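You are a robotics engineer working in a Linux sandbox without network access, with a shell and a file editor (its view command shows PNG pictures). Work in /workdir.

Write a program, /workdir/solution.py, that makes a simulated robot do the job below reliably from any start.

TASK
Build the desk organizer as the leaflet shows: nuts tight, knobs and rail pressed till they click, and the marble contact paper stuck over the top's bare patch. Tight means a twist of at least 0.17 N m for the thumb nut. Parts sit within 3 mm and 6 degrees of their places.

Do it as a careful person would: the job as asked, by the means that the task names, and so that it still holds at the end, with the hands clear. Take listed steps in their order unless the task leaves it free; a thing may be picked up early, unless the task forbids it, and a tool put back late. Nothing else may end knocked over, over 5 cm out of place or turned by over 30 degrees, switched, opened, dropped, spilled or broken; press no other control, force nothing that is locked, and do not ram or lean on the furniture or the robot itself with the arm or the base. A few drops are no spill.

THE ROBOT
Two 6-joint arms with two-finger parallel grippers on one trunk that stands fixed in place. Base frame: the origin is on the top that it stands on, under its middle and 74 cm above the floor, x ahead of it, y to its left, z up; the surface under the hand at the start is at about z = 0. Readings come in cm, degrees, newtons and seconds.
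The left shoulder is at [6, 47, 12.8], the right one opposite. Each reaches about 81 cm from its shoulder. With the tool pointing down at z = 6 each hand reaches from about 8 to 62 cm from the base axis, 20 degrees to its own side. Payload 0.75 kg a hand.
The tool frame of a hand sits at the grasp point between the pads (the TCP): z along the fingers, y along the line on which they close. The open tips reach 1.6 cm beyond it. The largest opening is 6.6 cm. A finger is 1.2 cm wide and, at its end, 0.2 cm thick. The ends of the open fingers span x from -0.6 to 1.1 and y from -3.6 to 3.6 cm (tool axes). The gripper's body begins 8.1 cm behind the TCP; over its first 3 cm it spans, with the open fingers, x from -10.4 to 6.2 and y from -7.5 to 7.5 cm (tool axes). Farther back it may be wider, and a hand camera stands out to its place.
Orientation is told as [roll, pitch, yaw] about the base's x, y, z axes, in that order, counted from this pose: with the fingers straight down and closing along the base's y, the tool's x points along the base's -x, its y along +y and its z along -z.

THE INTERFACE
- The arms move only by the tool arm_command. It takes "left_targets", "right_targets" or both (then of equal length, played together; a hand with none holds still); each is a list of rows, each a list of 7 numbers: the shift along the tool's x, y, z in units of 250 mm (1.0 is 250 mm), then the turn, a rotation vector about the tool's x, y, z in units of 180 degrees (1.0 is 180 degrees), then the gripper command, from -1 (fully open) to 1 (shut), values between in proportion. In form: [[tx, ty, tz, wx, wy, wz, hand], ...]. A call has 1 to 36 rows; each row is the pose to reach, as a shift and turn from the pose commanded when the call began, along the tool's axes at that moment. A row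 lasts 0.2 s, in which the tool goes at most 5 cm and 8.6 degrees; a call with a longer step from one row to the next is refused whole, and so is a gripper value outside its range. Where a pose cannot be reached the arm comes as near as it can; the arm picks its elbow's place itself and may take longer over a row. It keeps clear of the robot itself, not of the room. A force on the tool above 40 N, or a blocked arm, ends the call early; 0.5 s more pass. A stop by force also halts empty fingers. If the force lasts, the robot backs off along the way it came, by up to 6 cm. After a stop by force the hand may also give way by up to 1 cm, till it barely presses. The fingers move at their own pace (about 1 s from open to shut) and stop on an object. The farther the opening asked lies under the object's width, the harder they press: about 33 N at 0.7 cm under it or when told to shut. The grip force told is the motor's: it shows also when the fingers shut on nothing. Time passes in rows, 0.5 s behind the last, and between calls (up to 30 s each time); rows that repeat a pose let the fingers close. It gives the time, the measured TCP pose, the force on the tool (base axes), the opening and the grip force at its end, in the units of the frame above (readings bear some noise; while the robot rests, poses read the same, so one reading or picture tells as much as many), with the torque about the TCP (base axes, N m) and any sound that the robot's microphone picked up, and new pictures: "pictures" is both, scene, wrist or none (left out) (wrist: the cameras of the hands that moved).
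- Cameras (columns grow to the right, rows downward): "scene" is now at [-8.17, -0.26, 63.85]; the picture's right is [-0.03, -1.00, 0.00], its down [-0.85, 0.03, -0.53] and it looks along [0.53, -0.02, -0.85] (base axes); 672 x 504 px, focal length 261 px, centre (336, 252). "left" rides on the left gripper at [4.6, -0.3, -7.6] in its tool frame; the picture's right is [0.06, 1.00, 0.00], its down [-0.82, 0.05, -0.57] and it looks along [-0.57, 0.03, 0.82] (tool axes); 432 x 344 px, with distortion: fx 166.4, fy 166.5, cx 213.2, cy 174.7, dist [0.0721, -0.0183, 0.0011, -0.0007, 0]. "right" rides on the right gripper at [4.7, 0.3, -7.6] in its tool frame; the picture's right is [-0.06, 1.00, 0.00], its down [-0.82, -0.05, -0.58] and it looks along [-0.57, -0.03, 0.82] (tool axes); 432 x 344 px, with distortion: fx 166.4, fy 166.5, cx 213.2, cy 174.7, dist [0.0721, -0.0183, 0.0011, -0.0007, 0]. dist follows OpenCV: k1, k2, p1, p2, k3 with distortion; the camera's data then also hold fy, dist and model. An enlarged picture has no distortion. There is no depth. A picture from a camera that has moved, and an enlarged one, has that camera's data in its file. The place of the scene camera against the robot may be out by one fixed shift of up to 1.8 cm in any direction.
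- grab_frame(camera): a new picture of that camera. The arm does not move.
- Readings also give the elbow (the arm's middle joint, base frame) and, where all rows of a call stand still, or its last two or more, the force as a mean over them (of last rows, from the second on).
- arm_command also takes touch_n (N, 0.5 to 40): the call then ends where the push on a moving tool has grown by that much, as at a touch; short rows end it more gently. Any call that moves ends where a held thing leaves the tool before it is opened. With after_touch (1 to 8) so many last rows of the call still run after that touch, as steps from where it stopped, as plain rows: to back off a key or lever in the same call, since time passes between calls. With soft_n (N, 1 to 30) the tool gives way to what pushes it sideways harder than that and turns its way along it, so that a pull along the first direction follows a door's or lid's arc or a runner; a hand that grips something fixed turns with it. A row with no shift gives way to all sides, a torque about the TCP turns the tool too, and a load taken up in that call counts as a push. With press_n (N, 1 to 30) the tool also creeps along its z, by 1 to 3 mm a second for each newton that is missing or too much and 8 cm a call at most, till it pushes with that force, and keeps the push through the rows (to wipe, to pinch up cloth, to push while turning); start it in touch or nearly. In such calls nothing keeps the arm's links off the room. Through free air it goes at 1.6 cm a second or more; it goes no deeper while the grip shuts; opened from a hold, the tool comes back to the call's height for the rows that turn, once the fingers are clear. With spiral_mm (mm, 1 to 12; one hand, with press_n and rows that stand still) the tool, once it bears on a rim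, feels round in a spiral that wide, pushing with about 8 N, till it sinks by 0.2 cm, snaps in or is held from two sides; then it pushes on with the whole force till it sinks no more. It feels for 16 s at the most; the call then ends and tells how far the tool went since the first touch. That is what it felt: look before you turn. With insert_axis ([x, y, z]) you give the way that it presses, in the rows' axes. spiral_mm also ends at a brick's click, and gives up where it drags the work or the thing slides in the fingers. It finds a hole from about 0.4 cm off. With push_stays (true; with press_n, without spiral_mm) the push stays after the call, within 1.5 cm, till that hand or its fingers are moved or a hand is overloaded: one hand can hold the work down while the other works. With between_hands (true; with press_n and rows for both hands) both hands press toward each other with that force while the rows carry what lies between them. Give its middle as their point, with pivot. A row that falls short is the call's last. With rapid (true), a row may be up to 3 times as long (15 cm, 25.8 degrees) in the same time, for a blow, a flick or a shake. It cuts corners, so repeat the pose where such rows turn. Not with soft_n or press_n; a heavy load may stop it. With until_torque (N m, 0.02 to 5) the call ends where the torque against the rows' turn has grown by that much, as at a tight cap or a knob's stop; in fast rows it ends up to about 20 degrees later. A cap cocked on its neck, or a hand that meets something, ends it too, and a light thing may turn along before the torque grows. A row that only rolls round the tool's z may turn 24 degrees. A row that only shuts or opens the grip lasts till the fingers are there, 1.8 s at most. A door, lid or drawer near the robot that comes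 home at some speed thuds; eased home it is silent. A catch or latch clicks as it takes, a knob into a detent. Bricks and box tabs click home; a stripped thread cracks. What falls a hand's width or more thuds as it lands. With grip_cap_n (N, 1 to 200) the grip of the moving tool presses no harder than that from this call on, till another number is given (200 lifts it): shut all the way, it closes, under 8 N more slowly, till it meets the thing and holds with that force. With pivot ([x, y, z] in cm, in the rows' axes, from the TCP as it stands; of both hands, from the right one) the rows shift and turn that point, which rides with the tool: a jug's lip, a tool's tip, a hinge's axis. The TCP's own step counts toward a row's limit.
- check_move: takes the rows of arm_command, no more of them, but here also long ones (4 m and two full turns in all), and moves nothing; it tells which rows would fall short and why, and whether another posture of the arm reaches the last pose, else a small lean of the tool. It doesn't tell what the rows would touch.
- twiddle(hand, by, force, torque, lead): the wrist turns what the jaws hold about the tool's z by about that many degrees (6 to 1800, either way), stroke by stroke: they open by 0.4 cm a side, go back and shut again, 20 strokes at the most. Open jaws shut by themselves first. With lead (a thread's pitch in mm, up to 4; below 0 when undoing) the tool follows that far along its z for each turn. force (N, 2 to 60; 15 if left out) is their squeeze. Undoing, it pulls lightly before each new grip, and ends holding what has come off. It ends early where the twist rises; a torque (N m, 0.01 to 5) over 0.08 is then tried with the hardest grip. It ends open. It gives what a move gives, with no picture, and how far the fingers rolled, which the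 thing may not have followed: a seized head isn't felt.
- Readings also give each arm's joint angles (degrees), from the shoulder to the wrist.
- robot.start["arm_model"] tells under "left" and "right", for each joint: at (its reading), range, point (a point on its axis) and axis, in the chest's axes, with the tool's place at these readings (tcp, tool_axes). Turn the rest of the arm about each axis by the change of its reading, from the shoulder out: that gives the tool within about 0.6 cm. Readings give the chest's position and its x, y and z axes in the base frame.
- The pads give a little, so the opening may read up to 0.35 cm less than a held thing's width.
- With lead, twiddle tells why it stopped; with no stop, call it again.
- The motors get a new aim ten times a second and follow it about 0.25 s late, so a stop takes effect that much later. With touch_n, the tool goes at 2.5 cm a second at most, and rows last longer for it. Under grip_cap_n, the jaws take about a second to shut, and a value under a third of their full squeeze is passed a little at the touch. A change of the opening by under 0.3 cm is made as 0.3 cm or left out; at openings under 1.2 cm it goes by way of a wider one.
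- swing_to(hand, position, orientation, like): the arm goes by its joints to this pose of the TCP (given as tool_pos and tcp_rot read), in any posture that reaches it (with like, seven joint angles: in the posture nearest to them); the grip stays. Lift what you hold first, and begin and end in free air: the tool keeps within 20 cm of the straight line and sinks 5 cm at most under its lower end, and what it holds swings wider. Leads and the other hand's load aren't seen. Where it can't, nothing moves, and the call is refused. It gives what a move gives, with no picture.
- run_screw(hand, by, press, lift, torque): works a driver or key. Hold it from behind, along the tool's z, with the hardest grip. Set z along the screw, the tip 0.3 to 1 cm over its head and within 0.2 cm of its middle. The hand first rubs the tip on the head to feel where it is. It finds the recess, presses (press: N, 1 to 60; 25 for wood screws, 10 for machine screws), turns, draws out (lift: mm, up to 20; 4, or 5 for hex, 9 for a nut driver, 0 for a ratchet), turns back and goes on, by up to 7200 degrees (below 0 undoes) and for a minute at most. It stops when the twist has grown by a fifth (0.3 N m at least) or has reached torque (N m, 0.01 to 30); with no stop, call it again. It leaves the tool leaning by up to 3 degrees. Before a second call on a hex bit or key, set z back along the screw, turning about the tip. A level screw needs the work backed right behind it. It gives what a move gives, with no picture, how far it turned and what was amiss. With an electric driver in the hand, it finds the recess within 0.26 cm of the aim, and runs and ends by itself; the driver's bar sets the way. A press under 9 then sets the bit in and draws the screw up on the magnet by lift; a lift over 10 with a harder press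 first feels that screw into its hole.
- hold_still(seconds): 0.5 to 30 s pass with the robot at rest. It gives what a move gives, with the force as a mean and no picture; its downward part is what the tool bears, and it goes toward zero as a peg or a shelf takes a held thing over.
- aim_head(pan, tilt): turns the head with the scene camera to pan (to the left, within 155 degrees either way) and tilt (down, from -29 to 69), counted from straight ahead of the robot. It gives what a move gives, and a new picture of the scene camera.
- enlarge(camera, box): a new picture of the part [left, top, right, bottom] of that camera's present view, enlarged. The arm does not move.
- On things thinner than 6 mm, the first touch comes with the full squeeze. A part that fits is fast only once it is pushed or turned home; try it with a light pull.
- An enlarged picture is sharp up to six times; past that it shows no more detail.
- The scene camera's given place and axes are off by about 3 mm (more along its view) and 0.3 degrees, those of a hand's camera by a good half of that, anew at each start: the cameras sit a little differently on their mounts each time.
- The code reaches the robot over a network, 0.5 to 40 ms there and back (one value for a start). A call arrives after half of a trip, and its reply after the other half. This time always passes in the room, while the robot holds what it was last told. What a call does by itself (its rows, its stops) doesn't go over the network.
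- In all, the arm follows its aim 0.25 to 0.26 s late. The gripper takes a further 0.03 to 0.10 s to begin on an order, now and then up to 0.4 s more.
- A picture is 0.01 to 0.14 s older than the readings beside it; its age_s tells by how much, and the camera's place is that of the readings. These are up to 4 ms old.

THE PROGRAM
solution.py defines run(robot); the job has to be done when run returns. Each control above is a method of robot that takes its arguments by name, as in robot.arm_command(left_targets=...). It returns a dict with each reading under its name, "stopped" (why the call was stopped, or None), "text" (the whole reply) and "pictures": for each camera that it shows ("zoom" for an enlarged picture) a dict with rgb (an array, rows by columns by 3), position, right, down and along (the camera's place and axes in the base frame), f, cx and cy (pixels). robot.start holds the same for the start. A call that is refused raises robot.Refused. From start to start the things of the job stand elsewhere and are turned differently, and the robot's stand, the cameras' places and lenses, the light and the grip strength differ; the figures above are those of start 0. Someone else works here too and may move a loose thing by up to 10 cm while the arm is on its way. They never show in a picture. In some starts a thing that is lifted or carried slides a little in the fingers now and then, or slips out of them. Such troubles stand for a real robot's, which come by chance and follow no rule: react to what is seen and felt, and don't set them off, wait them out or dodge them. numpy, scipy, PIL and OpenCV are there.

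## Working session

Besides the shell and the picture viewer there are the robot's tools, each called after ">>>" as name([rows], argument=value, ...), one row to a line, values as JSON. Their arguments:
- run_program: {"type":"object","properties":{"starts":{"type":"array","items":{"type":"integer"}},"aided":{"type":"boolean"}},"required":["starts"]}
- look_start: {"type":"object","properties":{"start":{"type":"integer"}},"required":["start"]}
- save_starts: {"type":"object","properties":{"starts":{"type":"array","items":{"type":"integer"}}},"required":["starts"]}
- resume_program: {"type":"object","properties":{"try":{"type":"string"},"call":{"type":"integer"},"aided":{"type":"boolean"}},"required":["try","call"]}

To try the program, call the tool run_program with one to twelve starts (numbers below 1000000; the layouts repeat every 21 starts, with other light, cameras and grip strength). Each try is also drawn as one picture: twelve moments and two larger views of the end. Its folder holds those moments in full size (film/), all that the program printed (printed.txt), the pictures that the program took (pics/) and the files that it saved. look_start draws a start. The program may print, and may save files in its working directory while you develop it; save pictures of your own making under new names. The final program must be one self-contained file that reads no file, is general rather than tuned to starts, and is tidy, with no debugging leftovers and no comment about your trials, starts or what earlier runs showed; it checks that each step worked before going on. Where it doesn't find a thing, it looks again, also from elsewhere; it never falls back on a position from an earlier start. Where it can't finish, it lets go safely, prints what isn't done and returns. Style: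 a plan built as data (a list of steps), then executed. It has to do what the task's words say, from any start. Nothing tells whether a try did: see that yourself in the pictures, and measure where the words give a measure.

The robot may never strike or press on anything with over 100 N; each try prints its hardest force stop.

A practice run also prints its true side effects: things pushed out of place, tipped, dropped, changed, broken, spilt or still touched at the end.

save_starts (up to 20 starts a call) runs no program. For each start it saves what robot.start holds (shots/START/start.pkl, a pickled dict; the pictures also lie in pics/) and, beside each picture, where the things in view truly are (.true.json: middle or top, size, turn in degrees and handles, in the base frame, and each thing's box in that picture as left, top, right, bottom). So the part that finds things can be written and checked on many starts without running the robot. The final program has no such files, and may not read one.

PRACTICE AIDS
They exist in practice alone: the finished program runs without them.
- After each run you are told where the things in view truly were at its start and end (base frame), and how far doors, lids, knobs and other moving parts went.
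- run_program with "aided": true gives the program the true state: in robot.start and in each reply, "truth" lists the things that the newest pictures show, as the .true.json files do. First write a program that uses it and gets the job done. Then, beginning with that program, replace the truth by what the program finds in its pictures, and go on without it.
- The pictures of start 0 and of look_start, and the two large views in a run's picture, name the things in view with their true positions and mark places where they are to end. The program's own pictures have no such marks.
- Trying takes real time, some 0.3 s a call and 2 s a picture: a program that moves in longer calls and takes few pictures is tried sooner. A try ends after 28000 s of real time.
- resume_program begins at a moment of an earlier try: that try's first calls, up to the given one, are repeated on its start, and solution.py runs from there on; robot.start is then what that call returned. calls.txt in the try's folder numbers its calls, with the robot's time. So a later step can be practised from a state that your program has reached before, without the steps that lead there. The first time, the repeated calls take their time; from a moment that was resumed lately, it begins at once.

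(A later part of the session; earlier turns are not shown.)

>>> run_program(starts=[84,85,86,88,90,92,93,95,99,100,101,102], aided=true)

```text
start 84: the program ran to its end; ended at 1351 s after 1153 calls; force stops 0; side effects: none; picture: runs/061_start84/film.png
truly, at the start (base frame, cm): organizer base middle [32.0, 0.7, 4.2], turned -87.0 degrees; short upright middle [27.4, 40.1, 3.6], turned -81.0 degrees; short upright middle [29.4, 27.7, 3.6], turned -81.0 degrees; short upright middle [32.9, 34.6, 3.6], turned -81.0 degrees; back panel middle [37.5, 35.4, 3.6], turned -81.0 degrees; top panel middle [42.0, 36.1, 6.6], turned -81.0 degrees; little drawer middle [48.3, -28.7, 4.9], turned 103.0 degrees; little drawer middle [32.0, -45.2, 4.9], turned -179.0 degrees; tall cup middle [16.0, -27.1, 4.5], turned -104.0 degrees; short cup middle [8.9, -7.8, 2.3], turned -84.0 degrees; marble contact paper middle [35.8, -26.8, 6.0], turned -98.0 degrees; thumb nut middle [22.2, -8.1, 1.1], turned 173.0 degrees; thumb nut middle [63.0, -26.9, 1.1], turned 103.0 degrees; drawer knob middle [19.3, 10.4, 1.3], turned 72.0 degrees; brass rail middle [49.3, -5.3, 2.1], turned 46.0 degrees; peeling block middle [37.6, -27.1, 3.0], turned -98.0 degrees
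truly, at the end (base frame, cm): organizer base middle [28.2, 4.0, 4.2], turned -91.0 degrees; short upright middle [27.8, 7.4, 3.8], turned -1.0 degrees; short upright middle [28.0, 15.3, 3.8], turned 179.0 degrees; short upright middle [27.6, -0.6, 3.8], turned 179.0 degrees; back panel middle [33.0, 7.3, 3.8], turned 89.0 degrees; top panel middle [28.3, 7.4, 7.0], turned -91.0 degrees; little drawer middle [27.8, 11.4, 4.0], turned -91.0 degrees; little drawer middle [63.6, -30.6, 2.4], turned 83.0 degrees; tall cup middle [16.0, -27.1, 4.5], turned -104.0 degrees; short cup middle [8.9, -7.8, 2.3], turned -84.0 degrees; marble contact paper middle [27.3, 7.3, 7.4], turned -92.0 degrees; thumb nut middle [28.4, 17.6, 8.4], turned 25.0 degrees; thumb nut middle [28.1, -2.8, 8.4], turned -79.0 degrees; drawer knob middle [53.0, 30.0, 1.3], turned 25.0 degrees; drawer knob middle [19.7, 28.7, 1.3], turned 26.0 degrees; brass rail middle [32.9, 7.3, 8.8], turned 89.0 degrees
slide the left drawer in FAILED the right arm was stopped: stopped in row 4 (right hand): the held thing left the tool; the commanded pose is  call 884
slide the left drawer in FAILED the right arm was stopped: stopped in row 7 (right hand): the held thing left the tool; the commanded pose is  call 913
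slide the left drawer in FAILED the drawer is the other way round call 959
slide the left drawer in FAILED the drawer is not where it was call 973
slide the right drawer in FAILED no drawer is in sight and within reach call 1030
slide the right drawer in FAILED no drawer is in sight and within reach call 1050
slide the right drawer in FAILED no drawer is in sight and within reach call 1070
slide the right drawer in FAILED no drawer is in sight and within reach call 1090
slide the right drawer in FAILED no drawer is in sight and within reach call 1110
slide the right drawer in FAILED no drawer is in sight and within reach call 1130
slide the right drawer in FAILED no drawer is in sight and within reach call 1150
NOT DONE 17 slide the right drawer in
saved end call 1153 t 1284.5
real 2762 cpu 263

start 85: the program ran to its end; ended at 1749 s after 1381 calls; force stops 0; side effects: none; picture: runs/061_start85/film.png
truly, at the start (base frame, cm): organizer base middle [22.9, 2.7, 4.2], turned -12.0 degrees; short upright middle [24.3, 39.0, 3.6], turned -82.0 degrees; short upright middle [26.0, 26.5, 3.6], turned -82.0 degrees; short upright middle [29.7, 33.4, 3.6], turned -82.0 degrees; back panel middle [34.3, 34.0, 3.6], turned -82.0 degrees; top panel middle [38.8, 34.6, 6.6], turned -82.0 degrees; little drawer middle [57.3, -35.6, 4.9], turned -36.0 degrees; little drawer middle [49.2, -16.9, 4.9], turned 100.0 degrees; tall cup middle [13.6, -23.3, 4.5], turned 164.0 degrees; short cup middle [29.6, -42.4, 2.3], turned -7.0 degrees; marble contact paper middle [36.6, -23.1, 6.0], turned -96.0 degrees; thumb nut middle [20.5, -43.4, 1.1], turned 21.0 degrees; thumb nut middle [38.6, -42.3, 1.1], turned 145.0 degrees; drawer knob middle [20.2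, -16.5, 1.3], turned -84.0 degrees; drawer knob middle [25.0, 16.9, 1.3], turned -5.0 degrees; brass rail middle [50.3, 24.1, 2.1], turned 96.0 degrees
truly, at the end (base frame, cm): organizer base middle [30.1, 0.7, 4.2], turned -90.0 degrees; short upright middle [29.7, 12.1, 3.8], turned -180.0 degrees; short upright middle [29.7, 4.1, 3.8], turned 0.0 degrees; back panel middle [35.2, 4.2, 3.8], turned 90.0 degrees; top panel middle [30.1, 4.2, 7.0], turned -90.0 degrees; little drawer middle [29.9, 0.0, 4.0], turned -89.0 degrees; little drawer middle [30.0, 8.1, 4.0], turned -90.0 degrees; tall cup middle [13.6, -23.3, 4.5], turned 164.0 degrees; short cup middle [29.6, -42.4, 2.3], turned -7.0 degrees; marble contact paper middle [29.2, 4.2, 7.4], turned -91.0 degrees; thumb nut middle [30.1, -6.1, 8.4], turned 68.0 degrees; thumb nut middle [30.1, 14.3, 8.4], turned 177.0 degrees; drawer knob middle [40.0, -49.6, 1.3], turned -105.0 degrees; drawer knob middle [24.5, 8.1, 4.0], turned 90.0 degrees; brass rail middle [34.7, 4.2, 8.8], turned 90.0 degrees; kraft bag middle [42.8, 62.5, 6.4]
slide the left drawer in FAILED the left arm was stopped: it fell short call 890
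press the right knob in FAILED the knob is not where it was call 1087
press the right knob in FAILED the knob or its seat is not to be seen call 1132
press the right knob in FAILED the knob or its seat is not to be seen call 1162
press the right knob in FAILED the right arm was stopped: it fell short call 1250
press the right knob in FAILED the knob did not find its way in call 1293
press the right knob in FAILED the knob did not find its way in call 1342
press the right knob in FAILED the knob or its seat is not to be seen call 1365
NOT DONE 19 press the right knob in
saved end call 1381 t 1749.4
real 3359 cpu 239

start 86: the program ran to its end; ended at 1561 s after 1172 calls; force stops 0; side effects: none; picture: runs/061_start86/film.png
truly, at the start (base frame, cm): organizer base middle [26.8, 2.0, 4.2], turned -90.0 degrees; short upright middle [17.8, 37.4, 3.6], turned -83.0 degrees; short upright middle [19.5, 24.9, 3.6], turned -83.0 degrees; short upright middle [23.2, 31.7, 3.6], turned -83.0 degrees; back panel middle [27.8, 32.3, 3.6], turned -83.0 degrees; top panel middle [32.3, 32.9, 6.6], turned -83.0 degrees; little drawer middle [46.3, -18.2, 4.9], turned -75.0 degrees; little drawer middle [20.2, -20.9, 4.9], turned -77.0 degrees; tall cup middle [31.9, -50.3, 4.5], turned -60.0 degrees; short cup middle [10.3, -0.2, 2.3], turned 20.0 degrees; marble contact paper middle [33.9, -26.2, 6.0], turned -89.0 degrees; thumb nut middle [16.4, 1.0, 1.1], turned -42.0 degrees; thumb nut middle [21.2, -31.1, 1.1], turned 140.0 degrees; drawer knob middle [48.4, 10.5, 1.3], turned -152.0 degrees; drawer knob middle [48.9, -29.3, 1.3], turned -32.0 degrees; brass rail middle [41.7, 12.2, 0.4], turned 131.0 degrees
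truly, at the end (base frame, cm): organizer base middle [27.7, 1.1, 4.2], turned -91.0 degrees; short upright middle [27.2, -3.5, 3.8], turned 179.0 degrees; short upright middle [27.5, 12.5, 3.8], turned 179.0 degrees; short upright middle [27.3, 4.5, 3.8], turned -1.0 degrees; back panel middle [32.7, 4.4, 3.8], turned -91.0 degrees; top panel middle [27.8, 4.5, 7.0], turned -91.0 degrees; little drawer middle [27.6, 0.4, 4.0], turned -91.0 degrees; little drawer middle [27.7, 8.4, 4.0], turned -91.0 degrees; tall cup middle [30.4, -11.4, 5.5], turned 0.0 degrees; short cup middle [24.6, -11.4, 3.3], turned -130.0 degrees; marble contact paper middle [26.8, 4.6, 7.4], turned -91.0 degrees; thumb nut middle [27.9, 14.7, 8.4], turned -173.0 degrees; thumb nut middle [27.6, -5.7, 8.4], turned 124.0 degrees; drawer knob middle [22.2, 8.5, 4.0], turned 89.0 degrees; drawer knob middle [22.1, 0.5, 4.0], turned -92.0 degrees; brass rail middle [32.4, 4.4, 8.8], turned 89.0 degrees
lay the top on FAILED the top sits 4 mm and 3 degrees off its place call 321
press the right knob in FAILED the knob or its seat is not to be seen call 1050
saved end call 1172 t 1560.4
real 2982 cpu 229

start 88: the program ran to its end; ended at 621 s after 507 calls; force stops 0; side effects: none; picture: runs/061_start88/film.png
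truly, at the start (base frame, cm): organizer base middle [32.2, -10.7, 4.2], turned -90.0 degrees; short upright middle [14.6, 26.1, 3.6], turned -66.0 degrees; short upright middle [19.8, 14.6, 3.6], turned -66.0 degrees; short upright middle [21.4, 22.2, 3.6], turned -66.0 degrees; back panel middle [25.6, 24.2, 3.6], turned -66.0 degrees; top panel middle [29.7, 26.1, 6.6], turned -66.0 degrees; little drawer middle [47.6, -34.3, 4.9], turned 77.0 degrees; little drawer middle [48.8, -46.7, 4.9], turned -143.0 degrees; tall cup middle [36.1, -54.0, 4.5], turned 13.0 degrees; short cup middle [20.4, 0.2, 2.3], turned 36.0 degrees; marble contact paper middle [35.6, -37.2, 6.0], turned -92.0 degrees; thumb nut middle [25.6, -42.4, 1.1], turned -57.0 degrees; thumb nut middle [18.3, -11.1, 1.1], turned 89.0 degrees; drawer knob middle [50.9, 10.5, 1.3], turned -81.0 degrees; brass rail middle [54.1, -5.2, 2.1], turned -84.0 degrees; panel stand middle [23.5, 23.2, 1.2], turned -66.0 degrees
truly, at the end (base frame, cm): organizer base middle [34.9, -6.4, 4.2], turned -91.0 degrees; short upright middle [34.5, -3.0, 3.8], turned -1.0 degrees; short upright middle [34.7, 5.0, 3.8], turned 0.0 degrees; short upright middle [34.4, -11.0, 3.8], turned 179.0 degrees; back panel middle [23.4, 22.8, 3.6], turned -69.0 degrees; top panel middle [27.8, 24.4, 6.6], turned -69.0 degrees; little drawer middle [47.6, -34.3, 4.9], turned 77.0 degrees; little drawer middle [48.8, -46.7, 4.9], turned -143.0 degrees; tall cup middle [36.1, -54.0, 4.5], turned 13.0 degrees; short cup middle [20.4, 0.2, 2.3], turned 36.0 degrees; marble contact paper middle [35.6, -37.2, 6.0], turned -92.0 degrees; thumb nut middle [25.6, -42.4, 1.1], turned -57.0 degrees; thumb nut middle [18.3, -11.1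, 1.1], turned 89.0 degrees; drawer knob middle [55.1, -34.4, 1.3], turned 42.0 degrees; drawer knob middle [50.9, 10.5, 1.3], turned -81.0 degrees; brass rail middle [54.1, -5.2, 2.1], turned -84.0 degrees
fit the back panel FAILED the back is not where it was call 295
fit the back panel FAILED the back is not where it was call 333
fit the back panel FAILED the back is not where it was call 371
fit the back panel FAILED the back is not where it was call 409
fit the back panel FAILED the fingers missed the back call 437
fit the back panel FAILED the back is not where it was call 464
fit the back panel FAILED the back is not where it was call 502
NOT DONE 5 fit the back panel
saved end call 507 t 621.2
real 1568 cpu 281

start 90: the program ran to its end; ended at 1909 s after 1522 calls; force stops 0; side effects: none; picture: runs/061_start90/film.png
truly, at the start (base frame, cm): organizer base middle [31.6, -6.2, 4.2], turned 94.0 degrees; short upright middle [24.8, 31.6, 3.6], turned -85.0 degrees; short upright middle [26.0, 19.1, 3.6], turned -85.0 degrees; short upright middle [29.9, 25.8, 3.6], turned -85.0 degrees; back panel middle [34.5, 26.3, 3.6], turned -85.0 degrees; top panel middle [39.1, 26.7, 6.6], turned -85.0 degrees; little drawer middle [48.5, -29.2, 4.9], turned -50.0 degrees; little drawer middle [59.7, -39.9, 4.9], turned -4.0 degrees; tall cup middle [23.2, -46.6, 4.5], turned -151.0 degrees; short cup middle [48.3, -49.1, 2.3], turned 6.0 degrees; marble contact paper middle [36.6, -32.6, 6.0], turned -95.0 degrees; thumb nut middle [37.8, -45.7, 1.1], turned 144.0 degrees; thumb nut middle [25.9, -32.1, 1.1], turned 9.0 degrees; drawer knob middle [44.3, 14.4, 1.3], turned -84.0 degrees; drawer knob middle [52.8, -4.3, 1.3], turned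 74.0 degrees; brass rail middle [18.8, -4.4, 2.1], turned 69.0 degrees
truly, at the end (base frame, cm): organizer base middle [34.9, -4.1, 4.2], turned -93.0 degrees; short upright middle [34.3, -8.7, 3.8], turned 177.0 degrees; short upright middle [35.1, 7.3, 3.8], turned 177.0 degrees; short upright middle [34.7, -0.7, 3.8], turned -3.0 degrees; back panel middle [40.3, -1.0, 3.8], turned 87.0 degrees; top panel middle [35.0, -0.7, 7.0], turned -93.0 degrees; little drawer middle [35.2, 3.2, 4.0], turned -93.0 degrees; little drawer middle [34.8, -4.6, 4.0], turned -93.0 degrees; tall cup middle [37.1, -16.7, 5.5], turned -109.0 degrees; short cup middle [31.4, -16.5, 3.3], turned 47.0 degrees; marble contact paper middle [34.1, -0.7, 7.4], turned -93.0 degrees; thumb nut middle [34.6, -10.9, 8.4], turned 127.0 degrees; thumb nut middle [35.6, 9.5, 8.4], turned 9.0 degrees; drawer knob middle [29.3, -4.3, 4.0], turned -93.0 degrees; drawer knob middle [29.7, 3.5, 4.0], turned 87.0 degrees; brass rail middle [39.6, -0.9, 8.8], turned 87.0 degrees
press the left knob in FAILED the knob did not find its way in call 1131
press the left knob in FAILED the knob did not find its way in call 1214
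saved end call 1522 t 1909.0
real 3739 cpu 289

start 92: the program ran to its end; ended at 1639 s after 1232 calls; force stops 0; side effects: none; picture: runs/061_start92/film.png
truly, at the start (base frame, cm): organizer base middle [33.1, 0.4, 4.2], turned -94.0 degrees; short upright middle [35.5, 42.3, 3.6], turned -114.0 degrees; short upright middle [30.4, 30.8, 3.6], turned -114.0 degrees; short upright middle [37.2, 34.7, 3.6], turned -114.0 degrees; back panel middle [41.4, 32.8, 3.6], turned -114.0 degrees; top panel middle [45.6, 30.9, 6.6], turned -114.0 degrees; little drawer middle [45.2, -14.8, 4.9], turned 96.0 degrees; little drawer middle [59.3, -37.5, 4.9], turned -40.0 degrees; tall cup middle [60.7, -24.4, 4.5], turned -94.0 degrees; short cup middle [28.1, -41.6, 2.3], turned -17.0 degrees; marble contact paper middle [30.9, -28.5, 6.0], turned -62.0 degrees; thumb nut middle [16.7, 1.3, 1.1], turned 66.0 degrees; thumb nut middle [39.4, -41.7, 1.1], turned 127.0 degrees; drawer knob middle [21.7, 22.0, 1.3], turned 115.0 degrees; drawer knob middle [22.2, -3.4, 1.3], turned 79.0 degrees; brass rail middle [51.2, -2.2, 2.1], turned -115.0 degrees
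truly, at the end (base frame, cm): organizer base middle [32.8, 0.1, 4.2], turned -94.0 degrees; short upright middle [33.1, 11.5, 3.8], turned -4.0 degrees; short upright middle [32.6, 3.5, 3.8], turned -4.0 degrees; short upright middle [32.0, -4.5, 3.8], turned 176.0 degrees; back panel middle [38.0, 3.2, 3.8], turned 86.0 degrees; top panel middle [33.1, 3.5, 7.0], turned -94.0 degrees; little drawer middle [33.1, 7.6, 4.0], turned -94.0 degrees; little drawer middle [32.6, -0.6, 4.0], turned -94.0 degrees; tall cup middle [34.8, -12.5, 5.5], turned 157.0 degrees; short cup middle [29.0, -12.2, 3.3], turned 9.0 degrees; marble contact paper middle [32.1, 3.6, 7.4], turned -94.0 degrees; thumb nut middle [33.7, 13.7, 8.4], turned 6.0 degrees; thumb nut middle [32.3, -6.7, 8.4], turned 168.0 degrees; drawer knob middle [27.7, 7.9, 4.0], turned -94.0 degrees; drawer knob middle [27.2, -0.3, 4.0], turned -94.0 degrees; brass rail middle [37.7, 3.2, 8.8], turned -94.0 degrees
tighten the nuts FAILED a nut does not come up tight call 711
saved end call 1232 t 1638.4
real 3134 cpu 184

start 93: the program ran to its end; ended at 1668 s after 1191 calls; force stops 0; side effects: none; picture: runs/061_start93/film.png
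truly, at the start (base frame, cm): organizer base middle [25.0, 3.5, 4.2], turned -106.0 degrees; short upright middle [34.3, 42.2, 3.6], turned -91.0 degrees; short upright middle [34.1, 29.6, 3.6], turned -91.0 degrees; short upright middle [38.8, 35.8, 3.6], turned -91.0 degrees; back panel middle [43.4, 35.8, 3.6], turned -91.0 degrees; top panel middle [48.0, 35.7, 6.6], turned -91.0 degrees; little drawer middle [59.3, -30.2, 4.9], turned -61.0 degrees; little drawer middle [40.4, -44.5, 4.9], turned -179.0 degrees; tall cup middle [31.4, -45.2, 4.5], turned -122.0 degrees; short cup middle [31.8, -26.5, 2.3], turned 83.0 degrees; marble contact paper middle [43.6, -25.8, 6.0], turned -87.0 degrees; thumb nut middle [21.7, -22.7, 1.1], turned 73.0 degrees; thumb nut middle [15.9, -24.7, 1.1], turned 141.0 degrees; drawer knob middle [52.2, -3.1, 1.3], turned 137.0 degrees; drawer knob middle [54.1, 23.5, 1.3], turned 43.0 degrees; brass rail middle [45.7, 17.1, 2.1], turned 176.0 degrees
truly, at the end (base frame, cm): organizer base middle [24.6, 2.9, 4.2], turned -104.0 degrees; short upright middle [23.1, -1.5, 3.8], turned 166.0 degrees; short upright middle [27.0, 14.1, 3.8], turned -14.0 degrees; short upright middle [25.1, 6.4, 3.8], turned -14.0 degrees; back panel middle [30.3, 5.0, 3.8], turned 76.0 degrees; top panel middle [25.5, 6.3, 7.0], turned -104.0 degrees; little drawer middle [26.3, 10.1, 4.0], turned -104.0 degrees; little drawer middle [24.4, 2.4, 4.0], turned -104.0 degrees; tall cup middle [24.4, -9.8, 5.5], turned -62.0 degrees; short cup middle [18.8, -8.4, 3.3], turned -126.0 degrees; marble contact paper middle [24.5, 6.6, 7.4], turned -104.0 degrees; thumb nut middle [27.9, 16.1, 8.4], turned 33.0 degrees; thumb nut middle [23.0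, -3.7, 8.4], turned 142.0 degrees; drawer knob middle [19.1, 3.7, 4.0], turned 76.0 degrees; drawer knob middle [21.0, 11.5, 4.0], turned -104.0 degrees; brass rail middle [29.9, 5.2, 8.8], turned -104.0 degrees
press the rail in FAILED the left arm was stopped: stopped in row 4 (left hand): the held thing left the tool; the commanded pose is no call 740
press the rail in FAILED the left arm was stopped: stopped in row 4 (left hand): the held thing left the tool; the commanded pose is no call 769
set the short cup in FAILED the short cup did not find its way in call 1161
saved end call 1191 t 1667.5
real 3155 cpu 254

start 95: the program ran to its end; ended at 1204 s after 982 calls; force stops 0; side effects: none; picture: runs/061_start95/film.png
truly, at the start (base frame, cm): organizer base middle [17.2, 11.0, 4.2], turned -90.0 degrees; short upright middle [33.3, 36.1, 3.6], turned -76.0 degrees; short upright middle [36.4, 23.9, 3.6], turned -76.0 degrees; short upright middle [39.3, 31.2, 3.6], turned -76.0 degrees; back panel middle [43.8, 32.3, 3.6], turned -76.0 degrees; top panel middle [48.2, 33.4, 6.6], turned -76.0 degrees; little drawer middle [50.1, -32.3, 4.9], turned -9.0 degrees; little drawer middle [48.6, -11.2, 4.9], turned 1.0 degrees; tall cup middle [58.1, -20.1, 4.5], turned -169.0 degrees; short cup middle [39.5, -14.0, 2.3], turned 83.0 degrees; marble contact paper middle [38.5, -29.1, 6.0], turned -90.0 degrees; thumb nut middle [31.9, -22.9, 1.1], turned 165.0 degrees; thumb nut middle [37.8, -41.4, 1.1], turned 159.0 degrees; drawer knob middle [49.5, -16.3, 1.3], turned -141.0 degrees; drawer knob middle [39.6, -7.2, 1.3], turned 155.0 degrees; brass rail middle [37.5, 10.6, 0.4], turned 144.0 degrees
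truly, at the end (base frame, cm): organizer base middle [17.3, 10.3, 4.2], turned -90.0 degrees; short upright middle [16.9, 5.7, 3.8], turned 0.0 degrees; short upright middle [17.0, 21.6, 3.8], turned -180.0 degrees; short upright middle [16.9, 13.6, 3.8], turned 0.0 degrees; back panel middle [22.1, 13.7, 3.8], turned -90.0 degrees; top panel middle [17.4, 13.7, 7.0], turned -90.0 degrees; little drawer middle [50.1, -32.3, 4.9], turned -9.0 degrees; little drawer middle [16.9, 17.7, 4.0], turned -90.0 degrees; tall cup middle [58.1, -20.1, 4.5], turned -169.0 degrees; short cup middle [39.5, -14.0, 2.3], turned 83.0 degrees; marble contact paper middle [16.4, 13.8, 7.4], turned -91.0 degrees; thumb nut middle [17.3, 3.5, 8.4], turned -119.0 degrees; thumb nut middle [17.4, 23.9, 8.4], turned 56.0 degrees; drawer knob middle [49.5, -16.3, 1.3], turned -141.0 degrees; drawer knob middle [39.6, -7.2, 1.3], turned 155.0 degrees; brass rail middle [22.0, 13.7, 8.8], turned -90.0 degrees
slide the right drawer in FAILED no drawer is in sight and within reach call 889
slide the right drawer in FAILED no drawer is in sight and within reach call 904
slide the right drawer in FAILED no drawer is in sight and within reach call 919
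slide the right drawer in FAILED no drawer is in sight and within reach call 934
slide the right drawer in FAILED no drawer is in sight and within reach call 949
slide the right drawer in FAILED no drawer is in sight and within reach call 964
slide the right drawer in FAILED no drawer is in sight and within reach call 979
NOT DONE 17 slide the right drawer in
saved end call 982 t 1152.3
real 2671 cpu 245

start 99: the program ran to its end; ended at 1578 s after 1204 calls; force stops 0; side effects: none; picture: runs/061_start99/film.png
truly, at the start (base frame, cm): organizer base middle [26.4, -4.1, 4.2], turned -90.0 degrees; short upright middle [20.8, 31.7, 3.6], turned -81.0 degrees; short upright middle [22.8, 19.3, 3.6], turned -81.0 degrees; short upright middle [26.4, 26.2, 3.6], turned -81.0 degrees; back panel middle [30.9, 26.9, 3.6], turned -81.0 degrees; top panel middle [35.4, 27.7, 6.6], turned -81.0 degrees; little drawer middle [9.7, -22.8, 4.9], turned -147.0 degrees; little drawer middle [35.6, -50.3, 4.9], turned -129.0 degrees; tall cup middle [20.5, -32.0, 4.5], turned -31.0 degrees; short cup middle [25.8, -24.5, 2.3], turned -174.0 degrees; marble contact paper middle [38.1, -29.4, 6.0], turned -98.0 degrees; thumb nut middle [24.7, -51.1, 1.1], turned 3.0 degrees; thumb nut middle [11.4, -0.6, 1.1], turned -110.0 degrees; drawer knob middle [49.0, -10.5, 1.3], turned 103.0 degrees; drawer knob middle [35.5, 0.7, 1.3], turned -132.0 degrees; brass rail middle [42.2, 9.8, 2.1], turned 164.0 degrees
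truly, at the end (base frame, cm): organizer base middle [26.8, -5.0, 4.2], turned -91.0 degrees; short upright middle [26.4, -1.6, 3.8], turned -1.0 degrees; short upright middle [26.6, 6.4, 3.8], turned 179.0 degrees; short upright middle [26.3, -9.6, 3.8], turned 179.0 degrees; back panel middle [31.9, -1.7, 3.8], turned 89.0 degrees; top panel middle [26.9, -1.6, 7.0], turned -91.0 degrees; little drawer middle [26.7, -5.7, 4.0], turned -91.0 degrees; little drawer middle [26.8, 2.4, 4.0], turned -91.0 degrees; tall cup middle [29.5, -17.5, 5.5], turned -18.0 degrees; short cup middle [23.7, -17.5, 3.3], turned -176.0 degrees; marble contact paper middle [26.0, -1.6, 7.4], turned -91.0 degrees; thumb nut middle [26.7, -11.8, 8.4], turned 73.0 degrees; thumb nut middle [27.1, 8.6, 8.4], turned 118.0 degrees; drawer knob middle [21.4, 2.5, 4.0], turned -91.0 degrees; drawer knob middle [21.2, -5.6, 4.0], turned 89.0 degrees; brass rail middle [31.5, -1.6, 8.8], turned -91.0 degrees
saved end call 1204 t 1577.4
real 2992 cpu 239

start 100: the program ran to its end; ended at 1523 s after 1091 calls; force stops 5, the hardest at 47 N; side effects: none; picture: runs/061_start100/film.png
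truly, at the start (base frame, cm): organizer base middle [22.9, 0.6, 4.2], turned 86.0 degrees; short upright middle [26.5, 40.6, 3.6], turned -85.0 degrees; short upright middle [27.6, 28.1, 3.6], turned -85.0 degrees; short upright middle [31.6, 34.7, 3.6], turned -85.0 degrees; back panel middle [36.2, 35.1, 3.6], turned -85.0 degrees; top panel middle [40.8, 35.5, 6.6], turned -85.0 degrees; little drawer middle [37.9, -14.6, 4.9], turned -38.0 degrees; little drawer middle [43.5, -40.9, 4.9], turned 155.0 degrees; tall cup middle [0.8, -12.6, 4.5], turned 65.0 degrees; short cup middle [11.1, -7.8, 2.3], turned 89.0 degrees; marble contact paper middle [26.0, -31.0, 6.0], turned -75.0 degrees; thumb nut middle [19.2, -45.5, 1.1], turned -43.0 degrees; thumb nut middle [44.1, -31.1, 1.1], turned 135.0 degrees; drawer knob middle [35.8, -26.6, 1.3], turned 156.0 degrees; drawer knob middle [18.6, -20.7, 1.3], turned -148.0 degrees; brass rail middle [40.3, 12.1, 2.1], turned -90.0 degrees
truly, at the end (base frame, cm): organizer base middle [27.2, -11.6, 4.2], turned -27.0 degrees; short upright middle [24.0, -10.4, 3.8], turned 63.0 degrees; short upright middle [16.9, -6.7, 3.8], turned -118.0 degrees; short upright middle [31.1, -14.1, 3.8], turned 63.0 degrees; back panel middle [26.4, -5.8, 3.8], turned 152.0 degrees; top panel middle [24.1, -10.0, 7.0], turned -27.0 degrees; little drawer middle [23.9, -49.0, 2.4], turned 153.0 degrees; tall cup middle [0.8, -12.6, 4.5], turned 65.0 degrees; short cup middle [8.2, -31.4, 2.3], turned -46.0 degrees; marble contact paper middle [23.7, -10.9, 7.4], turned -28.0 degrees; thumb nut middle [33.3, -14.7, 8.4], turned -145.0 degrees; thumb nut middle [15.2, -5.3, 8.4], turned -125.0 degrees; drawer knob middle [39.9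, -30.0, 1.3], turned 111.0 degrees; drawer knob middle [20.3, -39.0, 1.3], turned 62.0 degrees; brass rail middle [26.3, -5.9, 8.8], turned -27.0 degrees; kraft bag middle [33.1, 62.0, 6.4]
fit the right upright FAILED the upright or its seat is not to be seen call 250
fit the right upright FAILED the upright or its seat is not to be seen call 266
slide the right drawer in FAILED the right arm was stopped: stopped in row 4 (right hand): the force on the tool passed its limit at 42 N (the  call 991
slide the right drawer in FAILED the right arm was stopped: stopped in row 16 (right hand): the force on the tool passed its limit at 42 N (the call 1001
slide the right drawer in FAILED the right arm was stopped: stopped in row 17 (right hand): the force on the tool passed its limit at 46 N (the call 1011
slide the right drawer in FAILED the right arm was stopped: stopped in row 16 (right hand): the force on the tool passed its limit at 47 N (the call 1037
slide the right drawer in FAILED the right arm was stopped: stopped in row 5 (right hand): the force on the tool passed its limit at 47 N (the  call 1047
slide the right drawer in FAILED the drawer or its seat is not to be seen call 1061
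slide the right drawer in FAILED the drawer is not where it was call 1086
NOT DONE 17 slide the right drawer in
saved end call 1091 t 1523.1
real 2958 cpu 262

start 101: the program ran to its end; ended at 263 s after 275 calls; force stops 0; side effects: org base is still touched; picture: runs/061_start101/film.png
truly, at the start (base frame, cm): organizer base middle [21.0, 0.2, 4.2], turned 102.0 degrees; short upright middle [23.0, 39.9, 3.6], turned -90.0 degrees; short upright middle [23.1, 27.3, 3.6], turned -90.0 degrees; short upright middle [27.7, 33.6, 3.6], turned -90.0 degrees; back panel middle [32.3, 33.6, 3.6], turned -90.0 degrees; top panel middle [36.9, 33.7, 6.6], turned -90.0 degrees; little drawer middle [52.7, -31.9, 4.9], turned -79.0 degrees; little drawer middle [20.9, -43.4, 4.9], turned -60.0 degrees; tall cup middle [6.4, -22.6, 4.5], turned 43.0 degrees; short cup middle [27.0, -29.7, 2.3], turned -140.0 degrees; marble contact paper middle [40.5, -28.0, 6.0], turned -108.0 degrees; thumb nut middle [34.8, -49.4, 1.1], turned -122.0 degrees; thumb nut middle [45.8, -13.5, 1.1], turned 52.0 degrees; drawer knob middle [41.3, -14.3, 1.3], turned 90.0 degrees; drawer knob middle [46.7, 15.3, 1.3], turned 41.0 degrees; brass rail middle [40.5, 0.0, 2.1], turned 92.0 degrees
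truly, at the end (base frame, cm): organizer base middle [19.1, 6.3, 6.3], turned 22.0 degrees; short upright middle [23.4, 40.2, 3.6], turned -89.0 degrees; short upright middle [23.6, 27.7, 3.6], turned -89.0 degrees; short upright middle [28.1, 34.0, 3.6], turned -89.0 degrees; back panel middle [32.8, 34.2, 3.6], turned -89.0 degrees; top panel middle [37.3, 34.2, 6.6], turned -89.0 degrees; little drawer middle [52.7, -31.9, 4.9], turned -79.0 degrees; little drawer middle [20.9, -43.4, 4.9], turned -60.0 degrees; tall cup middle [6.4, -22.6, 4.5], turned 43.0 degrees; short cup middle [27.0, -29.7, 2.3], turned -140.0 degrees; marble contact paper middle [40.5, -28.0, 6.0], turned -108.0 degrees; thumb nut middle [34.8, -49.4, 1.1], turned -122.0 degrees; thumb nut middle [45.8, -13.5, 1.1], turned 52.0 degrees; drawer knob middle [41.3, -14.3, 1.3], turned 90.0 degrees; drawer knob middle [46.7, 15.3, 1.3], turned 41.0 degrees; brass rail middle [40.5, 0.0, 2.1], turned 92.0 degrees
set out the base FAILED the left arm was stopped: stopped in row 20 (left hand): the held thing left the tool; the commanded pose is n call 89
set out the base FAILED the base is not where it was call 120
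set out the base FAILED the base is not where it was call 150
set out the base FAILED the base is not where it was call 180
set out the base FAILED the base is not where it was call 210
set out the base FAILED the base is not where it was call 240
set out the base FAILED the base is not where it was call 270
NOT DONE 1 set out the base
saved end call 275 t 262.8
real 1025 cpu 149

start 102: the program ran to its end; ended at 1487 s after 1152 calls; force stops 0; side effects: none; picture: runs/061_start102/film.png
truly, at the start (base frame, cm): organizer base middle [22.6, 6.2, 4.2], turned -129.0 degrees; short upright middle [25.9, 42.3, 3.6], turned -92.0 degrees; short upright middle [25.5, 29.7, 3.6], turned -92.0 degrees; short upright middle [30.3, 35.9, 3.6], turned -92.0 degrees; back panel middle [34.9, 35.7, 3.6], turned -92.0 degrees; top panel middle [39.5, 35.6, 6.6], turned -92.0 degrees; little drawer middle [25.3, -31.1, 4.9], turned 100.0 degrees; little drawer middle [54.3, -37.3, 4.9], turned -28.0 degrees; tall cup middle [60.1, -26.8, 4.5], turned -174.0 degrees; short cup middle [32.5, -42.1, 2.3], turned 102.0 degrees; marble contact paper middle [35.3, -27.5, 6.0], turned -103.0 degrees; thumb nut middle [16.2, -16.1, 1.1], turned -44.0 degrees; thumb nut middle [16.6, -31.4, 1.1], turned -158.0 degrees; drawer knob middle [48.9, 28.4, 1.3], turned -61.0 degrees; drawer knob middle [17.2, -21.9, 1.3], turned 133.0 degrees; brass rail middle [49.0, -20.3, 2.1], turned 131.0 degrees
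truly, at the end (base frame, cm): organizer base middle [30.9, 2.8, 4.2], turned -92.0 degrees; short upright middle [30.2, -1.8, 3.8], turned 178.0 degrees; short upright middle [30.9, 14.2, 3.8], turned 178.0 degrees; short upright middle [30.5, 6.2, 3.8], turned -2.0 degrees; back panel middle [36.0, 6.0, 3.8], turned 88.0 degrees; top panel middle [31.1, 6.2, 7.0], turned -92.0 degrees; little drawer middle [31.0, 10.2, 4.0], turned -93.0 degrees; little drawer middle [30.7, 2.0, 4.0], turned -92.0 degrees; tall cup middle [33.2, -9.8, 5.5], turned 153.0 degrees; short cup middle [27.4, -9.7, 3.3], turned 130.0 degrees; marble contact paper middle [30.1, 6.3, 7.4], turned -93.0 degrees; thumb nut middle [31.4, 16.4, 8.4], turned -102.0 degrees; thumb nut middle [30.6, -4.0, 8.4], turned -131.0 degrees; drawer knob middle [25.6, 10.5, 4.0], turned 87.0 degrees; drawer knob middle [25.3, 2.2, 4.0], turned 88.0 degrees; brass rail middle [35.6, 6.0, 8.8], turned -92.0 degrees
tighten the nuts FAILED the fingers came off the nut call 670
saved end call 1152 t 1486.6
real 2841 cpu 179
```

```bash
cd /workdir; cat src/f_plan.py
```

```text
from e_survey import *


# ----------------------------------------------------------------------------
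# Ways to hold each part, and the choice among them.
# ----------------------------------------------------------------------------

@dataclass(eq=False)
class Hold:
    """The tool's pose in a part's frame, the part's width there, and how far the fingers open for it."""
    tool: np.ndarray
    width: float
    opening: float
    cost: float


def fan(point, inward, closing, width, play, leans, cost=0.0):
    """Holds with the pads at a point of a part, leaning about the line on which they close."""
    return [Hold(frame(point, rotation(lean * closing) @ inward, side * closing) @ pose(-PAD), width,
                 min(width + play, OPEN), cost + (lean / 45) ** 2) for lean in leans for side in (-1, 1)]


def sidelong(points, width, play, depth):
    """Holds on a part that lies on its side, across its z, with the tips this far beyond each of the points."""
    holds = []
    for point, side, lean in itertools.product(points, (-EY, EY), (-45, -30, 0, 30, 45)):
        short = 0.8 * np.cos(np.radians(lean)) + 0.5 * np.sin(np.radians(abs(lean))) - depth
        holds += fan(point + short * side, -side, EZ, width, play, [lean])
    return holds


def touches(point, way, leans):
    """Shut fingers with their tips on a point of a part, which they are to push along way."""
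    holds = []
    for lean, spin, roll in itertools.product(leans, spins(12), spins(4)):
        T = frame(point, way, np.roll(way, 1)) @ spin @ turn(EY, lean) @ roll
        reach = 0.45 * abs(way @ T[:3, 0]) + 0.2 * abs(way @ T[:3, 1])
        holds.append(Hold(pose(-reach * way) @ T @ pose(-TIP), 0.0, 0.0, (lean / 45) ** 2))
    return holds


LEANS = range(-60, 61, 15)
BASE_DROOP = 2.6
WALL_LEAN = 18
NUT_HOLD = Hold(frame([0, 0, 2.4], -EZ, EY), 2.5, 3.8, 0.0)
HOLDS = {
    "base": fan([MIDDLE + STUD_X, 0, 2.8], -EZ, EX, 0.6, 2.0, [0]),
    "upright": [h for x in (-2.5, 0, 2.5) for h in fan([x, 0, 1.5], -EZ, EY, 0.8, 1.4, LEANS, 0.5 * abs(x))],
    "back": [h for x in (-4, 4) for h in fan([x, 0, 1.8], -EZ, EY, 0.4, 0.9, LEANS)],
    "top": [h for x in (-5, -3.5, -2, 0, 4)
            for h in fan([x, 4.6, 0], -EY, EZ, 0.8, 0.8, (-45, -15, 0, 15, 30, 38, 45, 52, 60), 0.03 * x ** 2)],
    "nut": [NUT_HOLD],
    "paper": [Hold(shift(6.3, 0, 0.15) @ turn(EY, -bend) @ flat_pose(0.8, -2.8, yaw) @ h.tool, 0.1, 1.4 + bend / 28,
                   ((yaw - 70) / 45) ** 2)
              for bend in (25, 35) for yaw in (45, 60, 75, 90, 105) for h in fan([0, 0, 0], EY, EZ, 0, 0, [0])],
    "rail": [h for x in (-4, 0, 4) for h in fan([x, 0, 3.8], -EZ, EY, 0.6, 1.6, LEANS, 0.2 * abs(x))],
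    "drawer": fan([0, 0, 4.2], -EZ, EY, 4.7, 1.8, LEANS) + fan([0, 1.3, 4.4], -EY, EZ, 0.9, 1.2, range(-45, 46, 15))
    + [h for x in (-3.3, 3.3) for h in fan([x, 0.8, 1.0], -EY, EX, 0.4, 1.4, (20, 30, 40), 1.5)],
    # It is best for the hand's camera to see a knob from the side.
    "knob": [h for side, leans, cost in ((-1, (20, 38, 45, 52, 58), 0), (1, (1, 20, 38, 44, 48), 1.5))
             for h in fan([0, 0, 2.15], -EZ, EY, 1.8, 1.5, leans, cost) if side * h.tool[2, 0] > 0],
    "tall cup": fan([0, 0, 7.6], -EZ, EY, 4.4, 1.2, range(0, 61, 15)),
    "short cup": fan([0, 0, 3.3], -EZ, EY, 4.4, 1.2, range(0, 61, 15)),
}
# These serve to take a part up, but not to fit it.
FIRST_HOLDS = {
    "nut": fan([0, 0, 1.55], -EZ, EY, 2.5, 1.5, (15, 30, 42, 51), 0.5),
    "rail": [Hold(turn_about(3.8 * EZ, EX, roll) @ h.tool, h.width, h.opening, abs(roll) / 10) for roll in (0, -15, 15)
             for h in sidelong([(x, 0, 3.8) for x in (-4.5, 0, 4.5)], 0.6, 1.0 if roll else 1.6, 0.25 if roll else 0.35)],
    "upright": sidelong([-3.3 * EX, 3.3 * EX], 5.6, 1.0, 0.35),
    "back": sidelong([-2 * EX, 2 * EX], 5.6, 1.0, 0.2),
}
# A round part that has fallen awkwardly is taken like this, and laid down with its head towards the robot.
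RIGHTING = {kind: fan([0, 0, foot], EZ, EY, width, 1.2, [30, 45, 55]) + fan([0, 0, head], EZ, EY, HOLDS[kind][0].width, 1.2, [75, 90, 105])
            for kind, foot, width, head in (("nut", 0.4, 1.6, 1.6), ("knob", 0.8, 1.3, 2.15), ("tall cup", 2, 4.4, 4),
                                            ("short cup", 2, 4.4, 2))}
ALIKE = {kind: spins(24 if kind in ROUND else 2 if kind in ("upright", "back", "rail") else 1) for kind in SHAPES}
UP = [shift(z=1.5), shift(z=3.5)]


def page(angle):
    """The paper turned up about its far edge."""
    return turn_about(PAPER_EDGE, EX, -angle)


# The hand peels the paper off its block by one end, and draws it onto the top from beyond the other end.
PEEL = [shift(-2, 0, 3.5), shift(-7.5, 0, 13), shift(-7.5, 0, 19)]
TRAIL = [page(15) @ shift(x, 0, z) @ turn_about(6.3 * EX, EY, flatter)
         for x, z, flatter in ((0, 0, 0), (-4, 2, 0), (-9, 5, 8), (-14, 8, 15), (-18, 9.5, 20), (-18, 17, 25))]
EXITS = {"base": [shift(z=3), shift(z=7)], "paper": PEEL}
# Where, counted from its seat, a part is let go, and the moves by which it comes there.
ENTRIES = {
    **dict.fromkeys(("upright", "back"), (spins(1), [shift(z=2.8) @ turn(EY, dip) @ turn_about(-2.8 * EZ, EX, -WALL_LEAN)
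                                                     for dip in (-6, 6)] + [shift(z=3.5)])),
    "top": ([shift(z=1.2) @ turn(EX, 11)], UP),
    "paper": ([shift(-0.1 - steeper / 100, 0, 1.8) @ turn_about(6.3 * EX, EY, -steeper) for steeper in (0, 12, 24)], TRAIL),
    "drawer": ([shift(0, 0.15, out) for out in (4.0, 4.5, 6.2)], [shift(z=3.5), shift(z=7.5)]),
    "knob": (spins(1), [shift(z=1), shift(z=1.9), shift(0, 3.5, 2.6)]),
}


@dataclass(eq=False)
class Site:
    """Poses in which a part may be taken or left, the best first, and the moves by which it goes from there."""
    places: list
    way: list = field(default_factory=lambda: UP)
    holds: list = None
    beside: bool = False


def take_site(part, holds=None):
    return Site([part.pose], [part.pose @ move @ inv(part.pose) for move in EXITS.get(part.kind, ())] or UP,
                holds or HOLDS[part.kind] + FIRST_HOLDS.get(part.kind, []))


def seat_site(kind, place):
    offsets, way = ENTRIES.get(kind, (spins(1), UP))
    return Site([place @ offset for offset in offsets], [place @ move @ inv(place) for move in way], HOLDS[kind])


@dataclass(eq=False)
class Stop:
    """An arm with a part at the place where it takes or leaves it, and the loose parts that are in its way."""
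    arm: Arm
    hold: Hold
    place: np.ndarray
    spin: np.ndarray
    way: list
    q: np.ndarray
    cost: float
    blockers: list = None
    path: list = None

    @property
    def tool(self):
        return self.place @ self.hold.tool

    def shadow(self):
        """Boxes over the part of the desk that the arm comes close to."""
        points = np.concatenate([self.arm.body(q, hand_points(OPEN)[0])[0] for q in self.path])
        cells = np.unique((points[points[:, 2] < 15, :2] / 4).round(), axis=0)
        return [(shift(*cell), np.array([5.0, 5.0, 40.0])) for cell in 4 * cells]


def strain(arm, q):
    """How awkward a posture is: near a limit, stretched out, with a straight or twisted wrist, or like one that failed."""
    return (max(1 - arm.kin.slack(q) / 25, 0) + max(2.5 - q[2] / 20, 0) + max(2.5 - abs(q[4]) / 10, 0)
            + (q[3] / 130) ** 2 + (q[5] / 250) ** 2 + 0.5 * (q[4] < 0)
            + sum(3 * ramp(norm(q - other), 40, 10) for other in arm.shunned))


def best_stop(desk, arm, part, hold, site, limit):
    """The easiest way for an arm to have a part in this hold at a site, or None if all cost more than limit."""
    stops = [Stop(arm, hold, place @ spin, spin, site.way, q, strain(arm, q) + rank / len(site.places))
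             for rank, place in enumerate(site.places) for spin in (ALIKE[part.kind] if hold.width else spins(1))
             for q in arm.postures(place @ spin @ hold.tool) if q[4] > 0 or part.kind != "paper"]
    best = None
    for stop in sorted(stops, key=lambda stop: stop.cost):
        if stop.cost >= limit:
            break
        path = stop.path = [stop.q]
        for T in [stop.tool @ shift(z=-3)] + [move @ stop.tool for move in stop.way]:
            path.append(None if path[-1] is None else arm.solve(T, path[-1], 100 if part.kind == "paper" else 60))
        if path[-1] is None:
            continue
        stop.cost += 5 * ramp(min(q[2] for q in path), 36, 22) ** 2 + 2 * ramp(min(map(arm.kin.slack, path)), 15, 0) ** 2
        rooms = {}
        load = part.bulk(inv(hold.tool)) if part.seat is None and gap(stop.place, part.pose)[0] > 0.1 else None
        for piece in (path[:1], path[1:]):
            found = list(desk.clearances(arm, piece, hold.opening, None, [part], site.beside).items())
            if load is not None:
                fixed = [other for other in desk.parts if other is part or other.seat is not None or other.kind not in SMALL]
                loaded = desk.clearances(arm, piece, hold.opening, load, fixed, False)
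                found += [(other, room - (other is not FIXED)) for other, room in loaded.items() if other]
            for other, room in found:
                rooms[other] = min(room, rooms.get(other, room))
            stop.blockers = [other for other, room in rooms.items() if room < 0.1]
            if not set(stop.blockers) <= set(desk.loose(*SMALL)):
                break
        else:
            stop.cost += 2 * ramp(min(room for room in rooms.values() if room >= 0.1), 0.9, 0.1) + 4 * len(stop.blockers)
            stop.cost += 6 * ramp(rooms[FIXED], 2.0, 0.1) ** 2
            if stop.cost < limit:
                best, limit = stop, stop.cost - 0.15
    return best


def all_stops(desk, part, site, arms, leeway):
    """The best stop for each arm and hold, as far as it comes within leeway of the very best."""
    stops, limit = [], 18.0
    for hold, arm in itertools.product(sorted(site.holds, key=lambda hold: hold.cost), arms):
        stop = hold.cost < limit and best_stop(desk, arm, part, hold, site, limit - hold.cost)
        if stop:
            stop.cost += hold.cost
            stops.append(stop)
            limit = min(limit, stop.cost + leeway)
    return sorted(stops, key=lambda stop: stop.cost)


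def free_spots(desk, part, near, count, avoid=(), turns=None):
    """Sites on the bare desk where a part can be put down, those first that are nearest to all the points near."""
    spots = SPOTS + EZ
    places, halves = (np.array(column) for column in zip(*desk.blocks(part), *desk.fixtures, *avoid))
    rooms = np.array([distances(spot[None], places, halves).min() for spot in spots]) - np.ptp(BULK[part.kind], axis=0).min() / 2
    costs = np.max([norm(spots[:, :2] - point[:2], axis=1) for point in near], axis=0) + 10 * ramp(rooms, 8, 1)
    turns = turns or [spin @ stance for stance in STANCES.get(part.kind, spins(1)) for spin in spins(1 if part.kind in ROUND else 18)]
    sites, open_ = [], (rooms > 2.3) & ~behind_boxes(spots, desk.scene_pose()[:3, 3], desk.blocks(part))
    while open_.any() and len(sites) < count:
        spot = spots[np.argmin(np.where(open_, costs, np.inf))]
        free = [T for T in shift(*spot[:2]) @ turns if distances(part.bulk(T), places, halves).min() > 2.0]
        sites += [Site(free)] if free else []
        open_ &= norm(spots - spot, axis=1) > (4 + len(sites) / 3 if free else 2)
    return sites


def direct_leg(desk, part, takes, end):
    """The cost of the best way from one of the takes straight to the end, and its two stops."""
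    best = (25.0, None, None)
    for take in takes:
        leave = take.hold in end.holds and best_stop(desk, take.arm, part, take.hold, end, best[0] - take.cost - 0.15)
        if leave:
            best = (take.cost + leave.cost, take, leave)
    return best


def meeting(desk, part, take, leave):
    """Two stops in free air at which the hand of take can pass a part to the hand of leave, or None."""
    second = apply(leave.hold.tool, hand_points(leave.hold.opening)[0])
    if take.arm is leave.arm or distances(second, *zip(*hand_boxes(take.hold.tool, take.hold.opening))).min() < 1.2:
        return None
    left, right = (apply(stop.hold.tool, -20 * EZ) for stop in sorted((take, leave), key=lambda stop: stop.arm.name))
    middle, pairs = (take.hold.tool + leave.hold.tool)[:3, 3] / 2, []
    level = TOOL_DOWN @ inv(frame(middle, middle - (left + right) / 2, left - right))
    for x, yaw, pitch, roll in itertools.product((26, 34), (-30, 0, 30), (-60, -30, 0), (-25, 0, 25)):
        place = flat_pose(x, 0, yaw, 21) @ turn(EY, pitch) @ turn(EX, roll) @ level
        pairs += itertools.product(*(
            [Stop(stop.arm, stop.hold, place, np.eye(4), [pose(-5 * (place @ stop.hold.tool)[:3, 2])], q, strain(stop.arm, q), [])
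             for q in stop.arm.postures(place @ stop.hold.tool, 15)] for stop in (take, leave)))
    return next((pair for pair in sorted(pairs, key=lambda pair: pair[0].cost + pair[1].cost)[:5] if all(
        min(desk.clearances(stop.arm, [stop.q], OPEN, None, [part], False).values()) > 3 for stop in pair)), None)


def best_leg(desk, part, end):
    """The cost of taking a part to the end, the stops up to where it is first put down, and whether that is the end."""
    @functools.cache
    def spots(*arms):
        return free_spots(desk, part, [arm.kin.shoulder * [1, 0.25, 0] + 8 * EX for arm in arms], 8)

    @functools.cache
    def halt(stop, spot, k=None):
        """A stop with the same arm and hold at a free spot, or at one of its places."""
        return best_stop(desk, stop.arm, part, stop.hold, spot if k is None else Site([spot.places[k]]), 4.0)

    takes = all_stops(desk, part, take_site(part), desk.arms, 9.0)
    cost, *stops = direct_leg(desk, part, takes, end)
    best, passed = (cost, stops, True), part.kind in ("rail", "upright", "back")
    leaves = all_stops(desk, part, end, desk.arms, 6.0 if passed else 4.0) if cost > 4.5 and part.kind not in ("top", "paper") else []
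    for take, leave in sorted(itertools.product(takes, leaves), key=lambda pair: pair[0].cost + pair[1].cost):
        cost = take.cost + leave.cost + 3.0
        pair = passed and cost + 3 < best[0] and meeting(desk, part, take, leave)
        if pair and cost + pair[0].cost + pair[1].cost < best[0]:
            best = (cost + pair[0].cost + pair[1].cost, [take, *pair, leave], True)
        for spot in spots(take.arm, leave.arm) if not passed and cost + 1.5 < best[0] else ():
            for k in range(len(spot.places)) if cost + 1.5 < best[0] and halt(take, spot) and halt(leave, spot) else ():
                down = halt(leave, spot, k) and halt(take, spot, k)
                if down and cost + down.cost + halt(leave, spot, k).cost < best[0]:
                    best = (cost + down.cost + halt(leave, spot, k).cost, [take, down], False)
    return best
```

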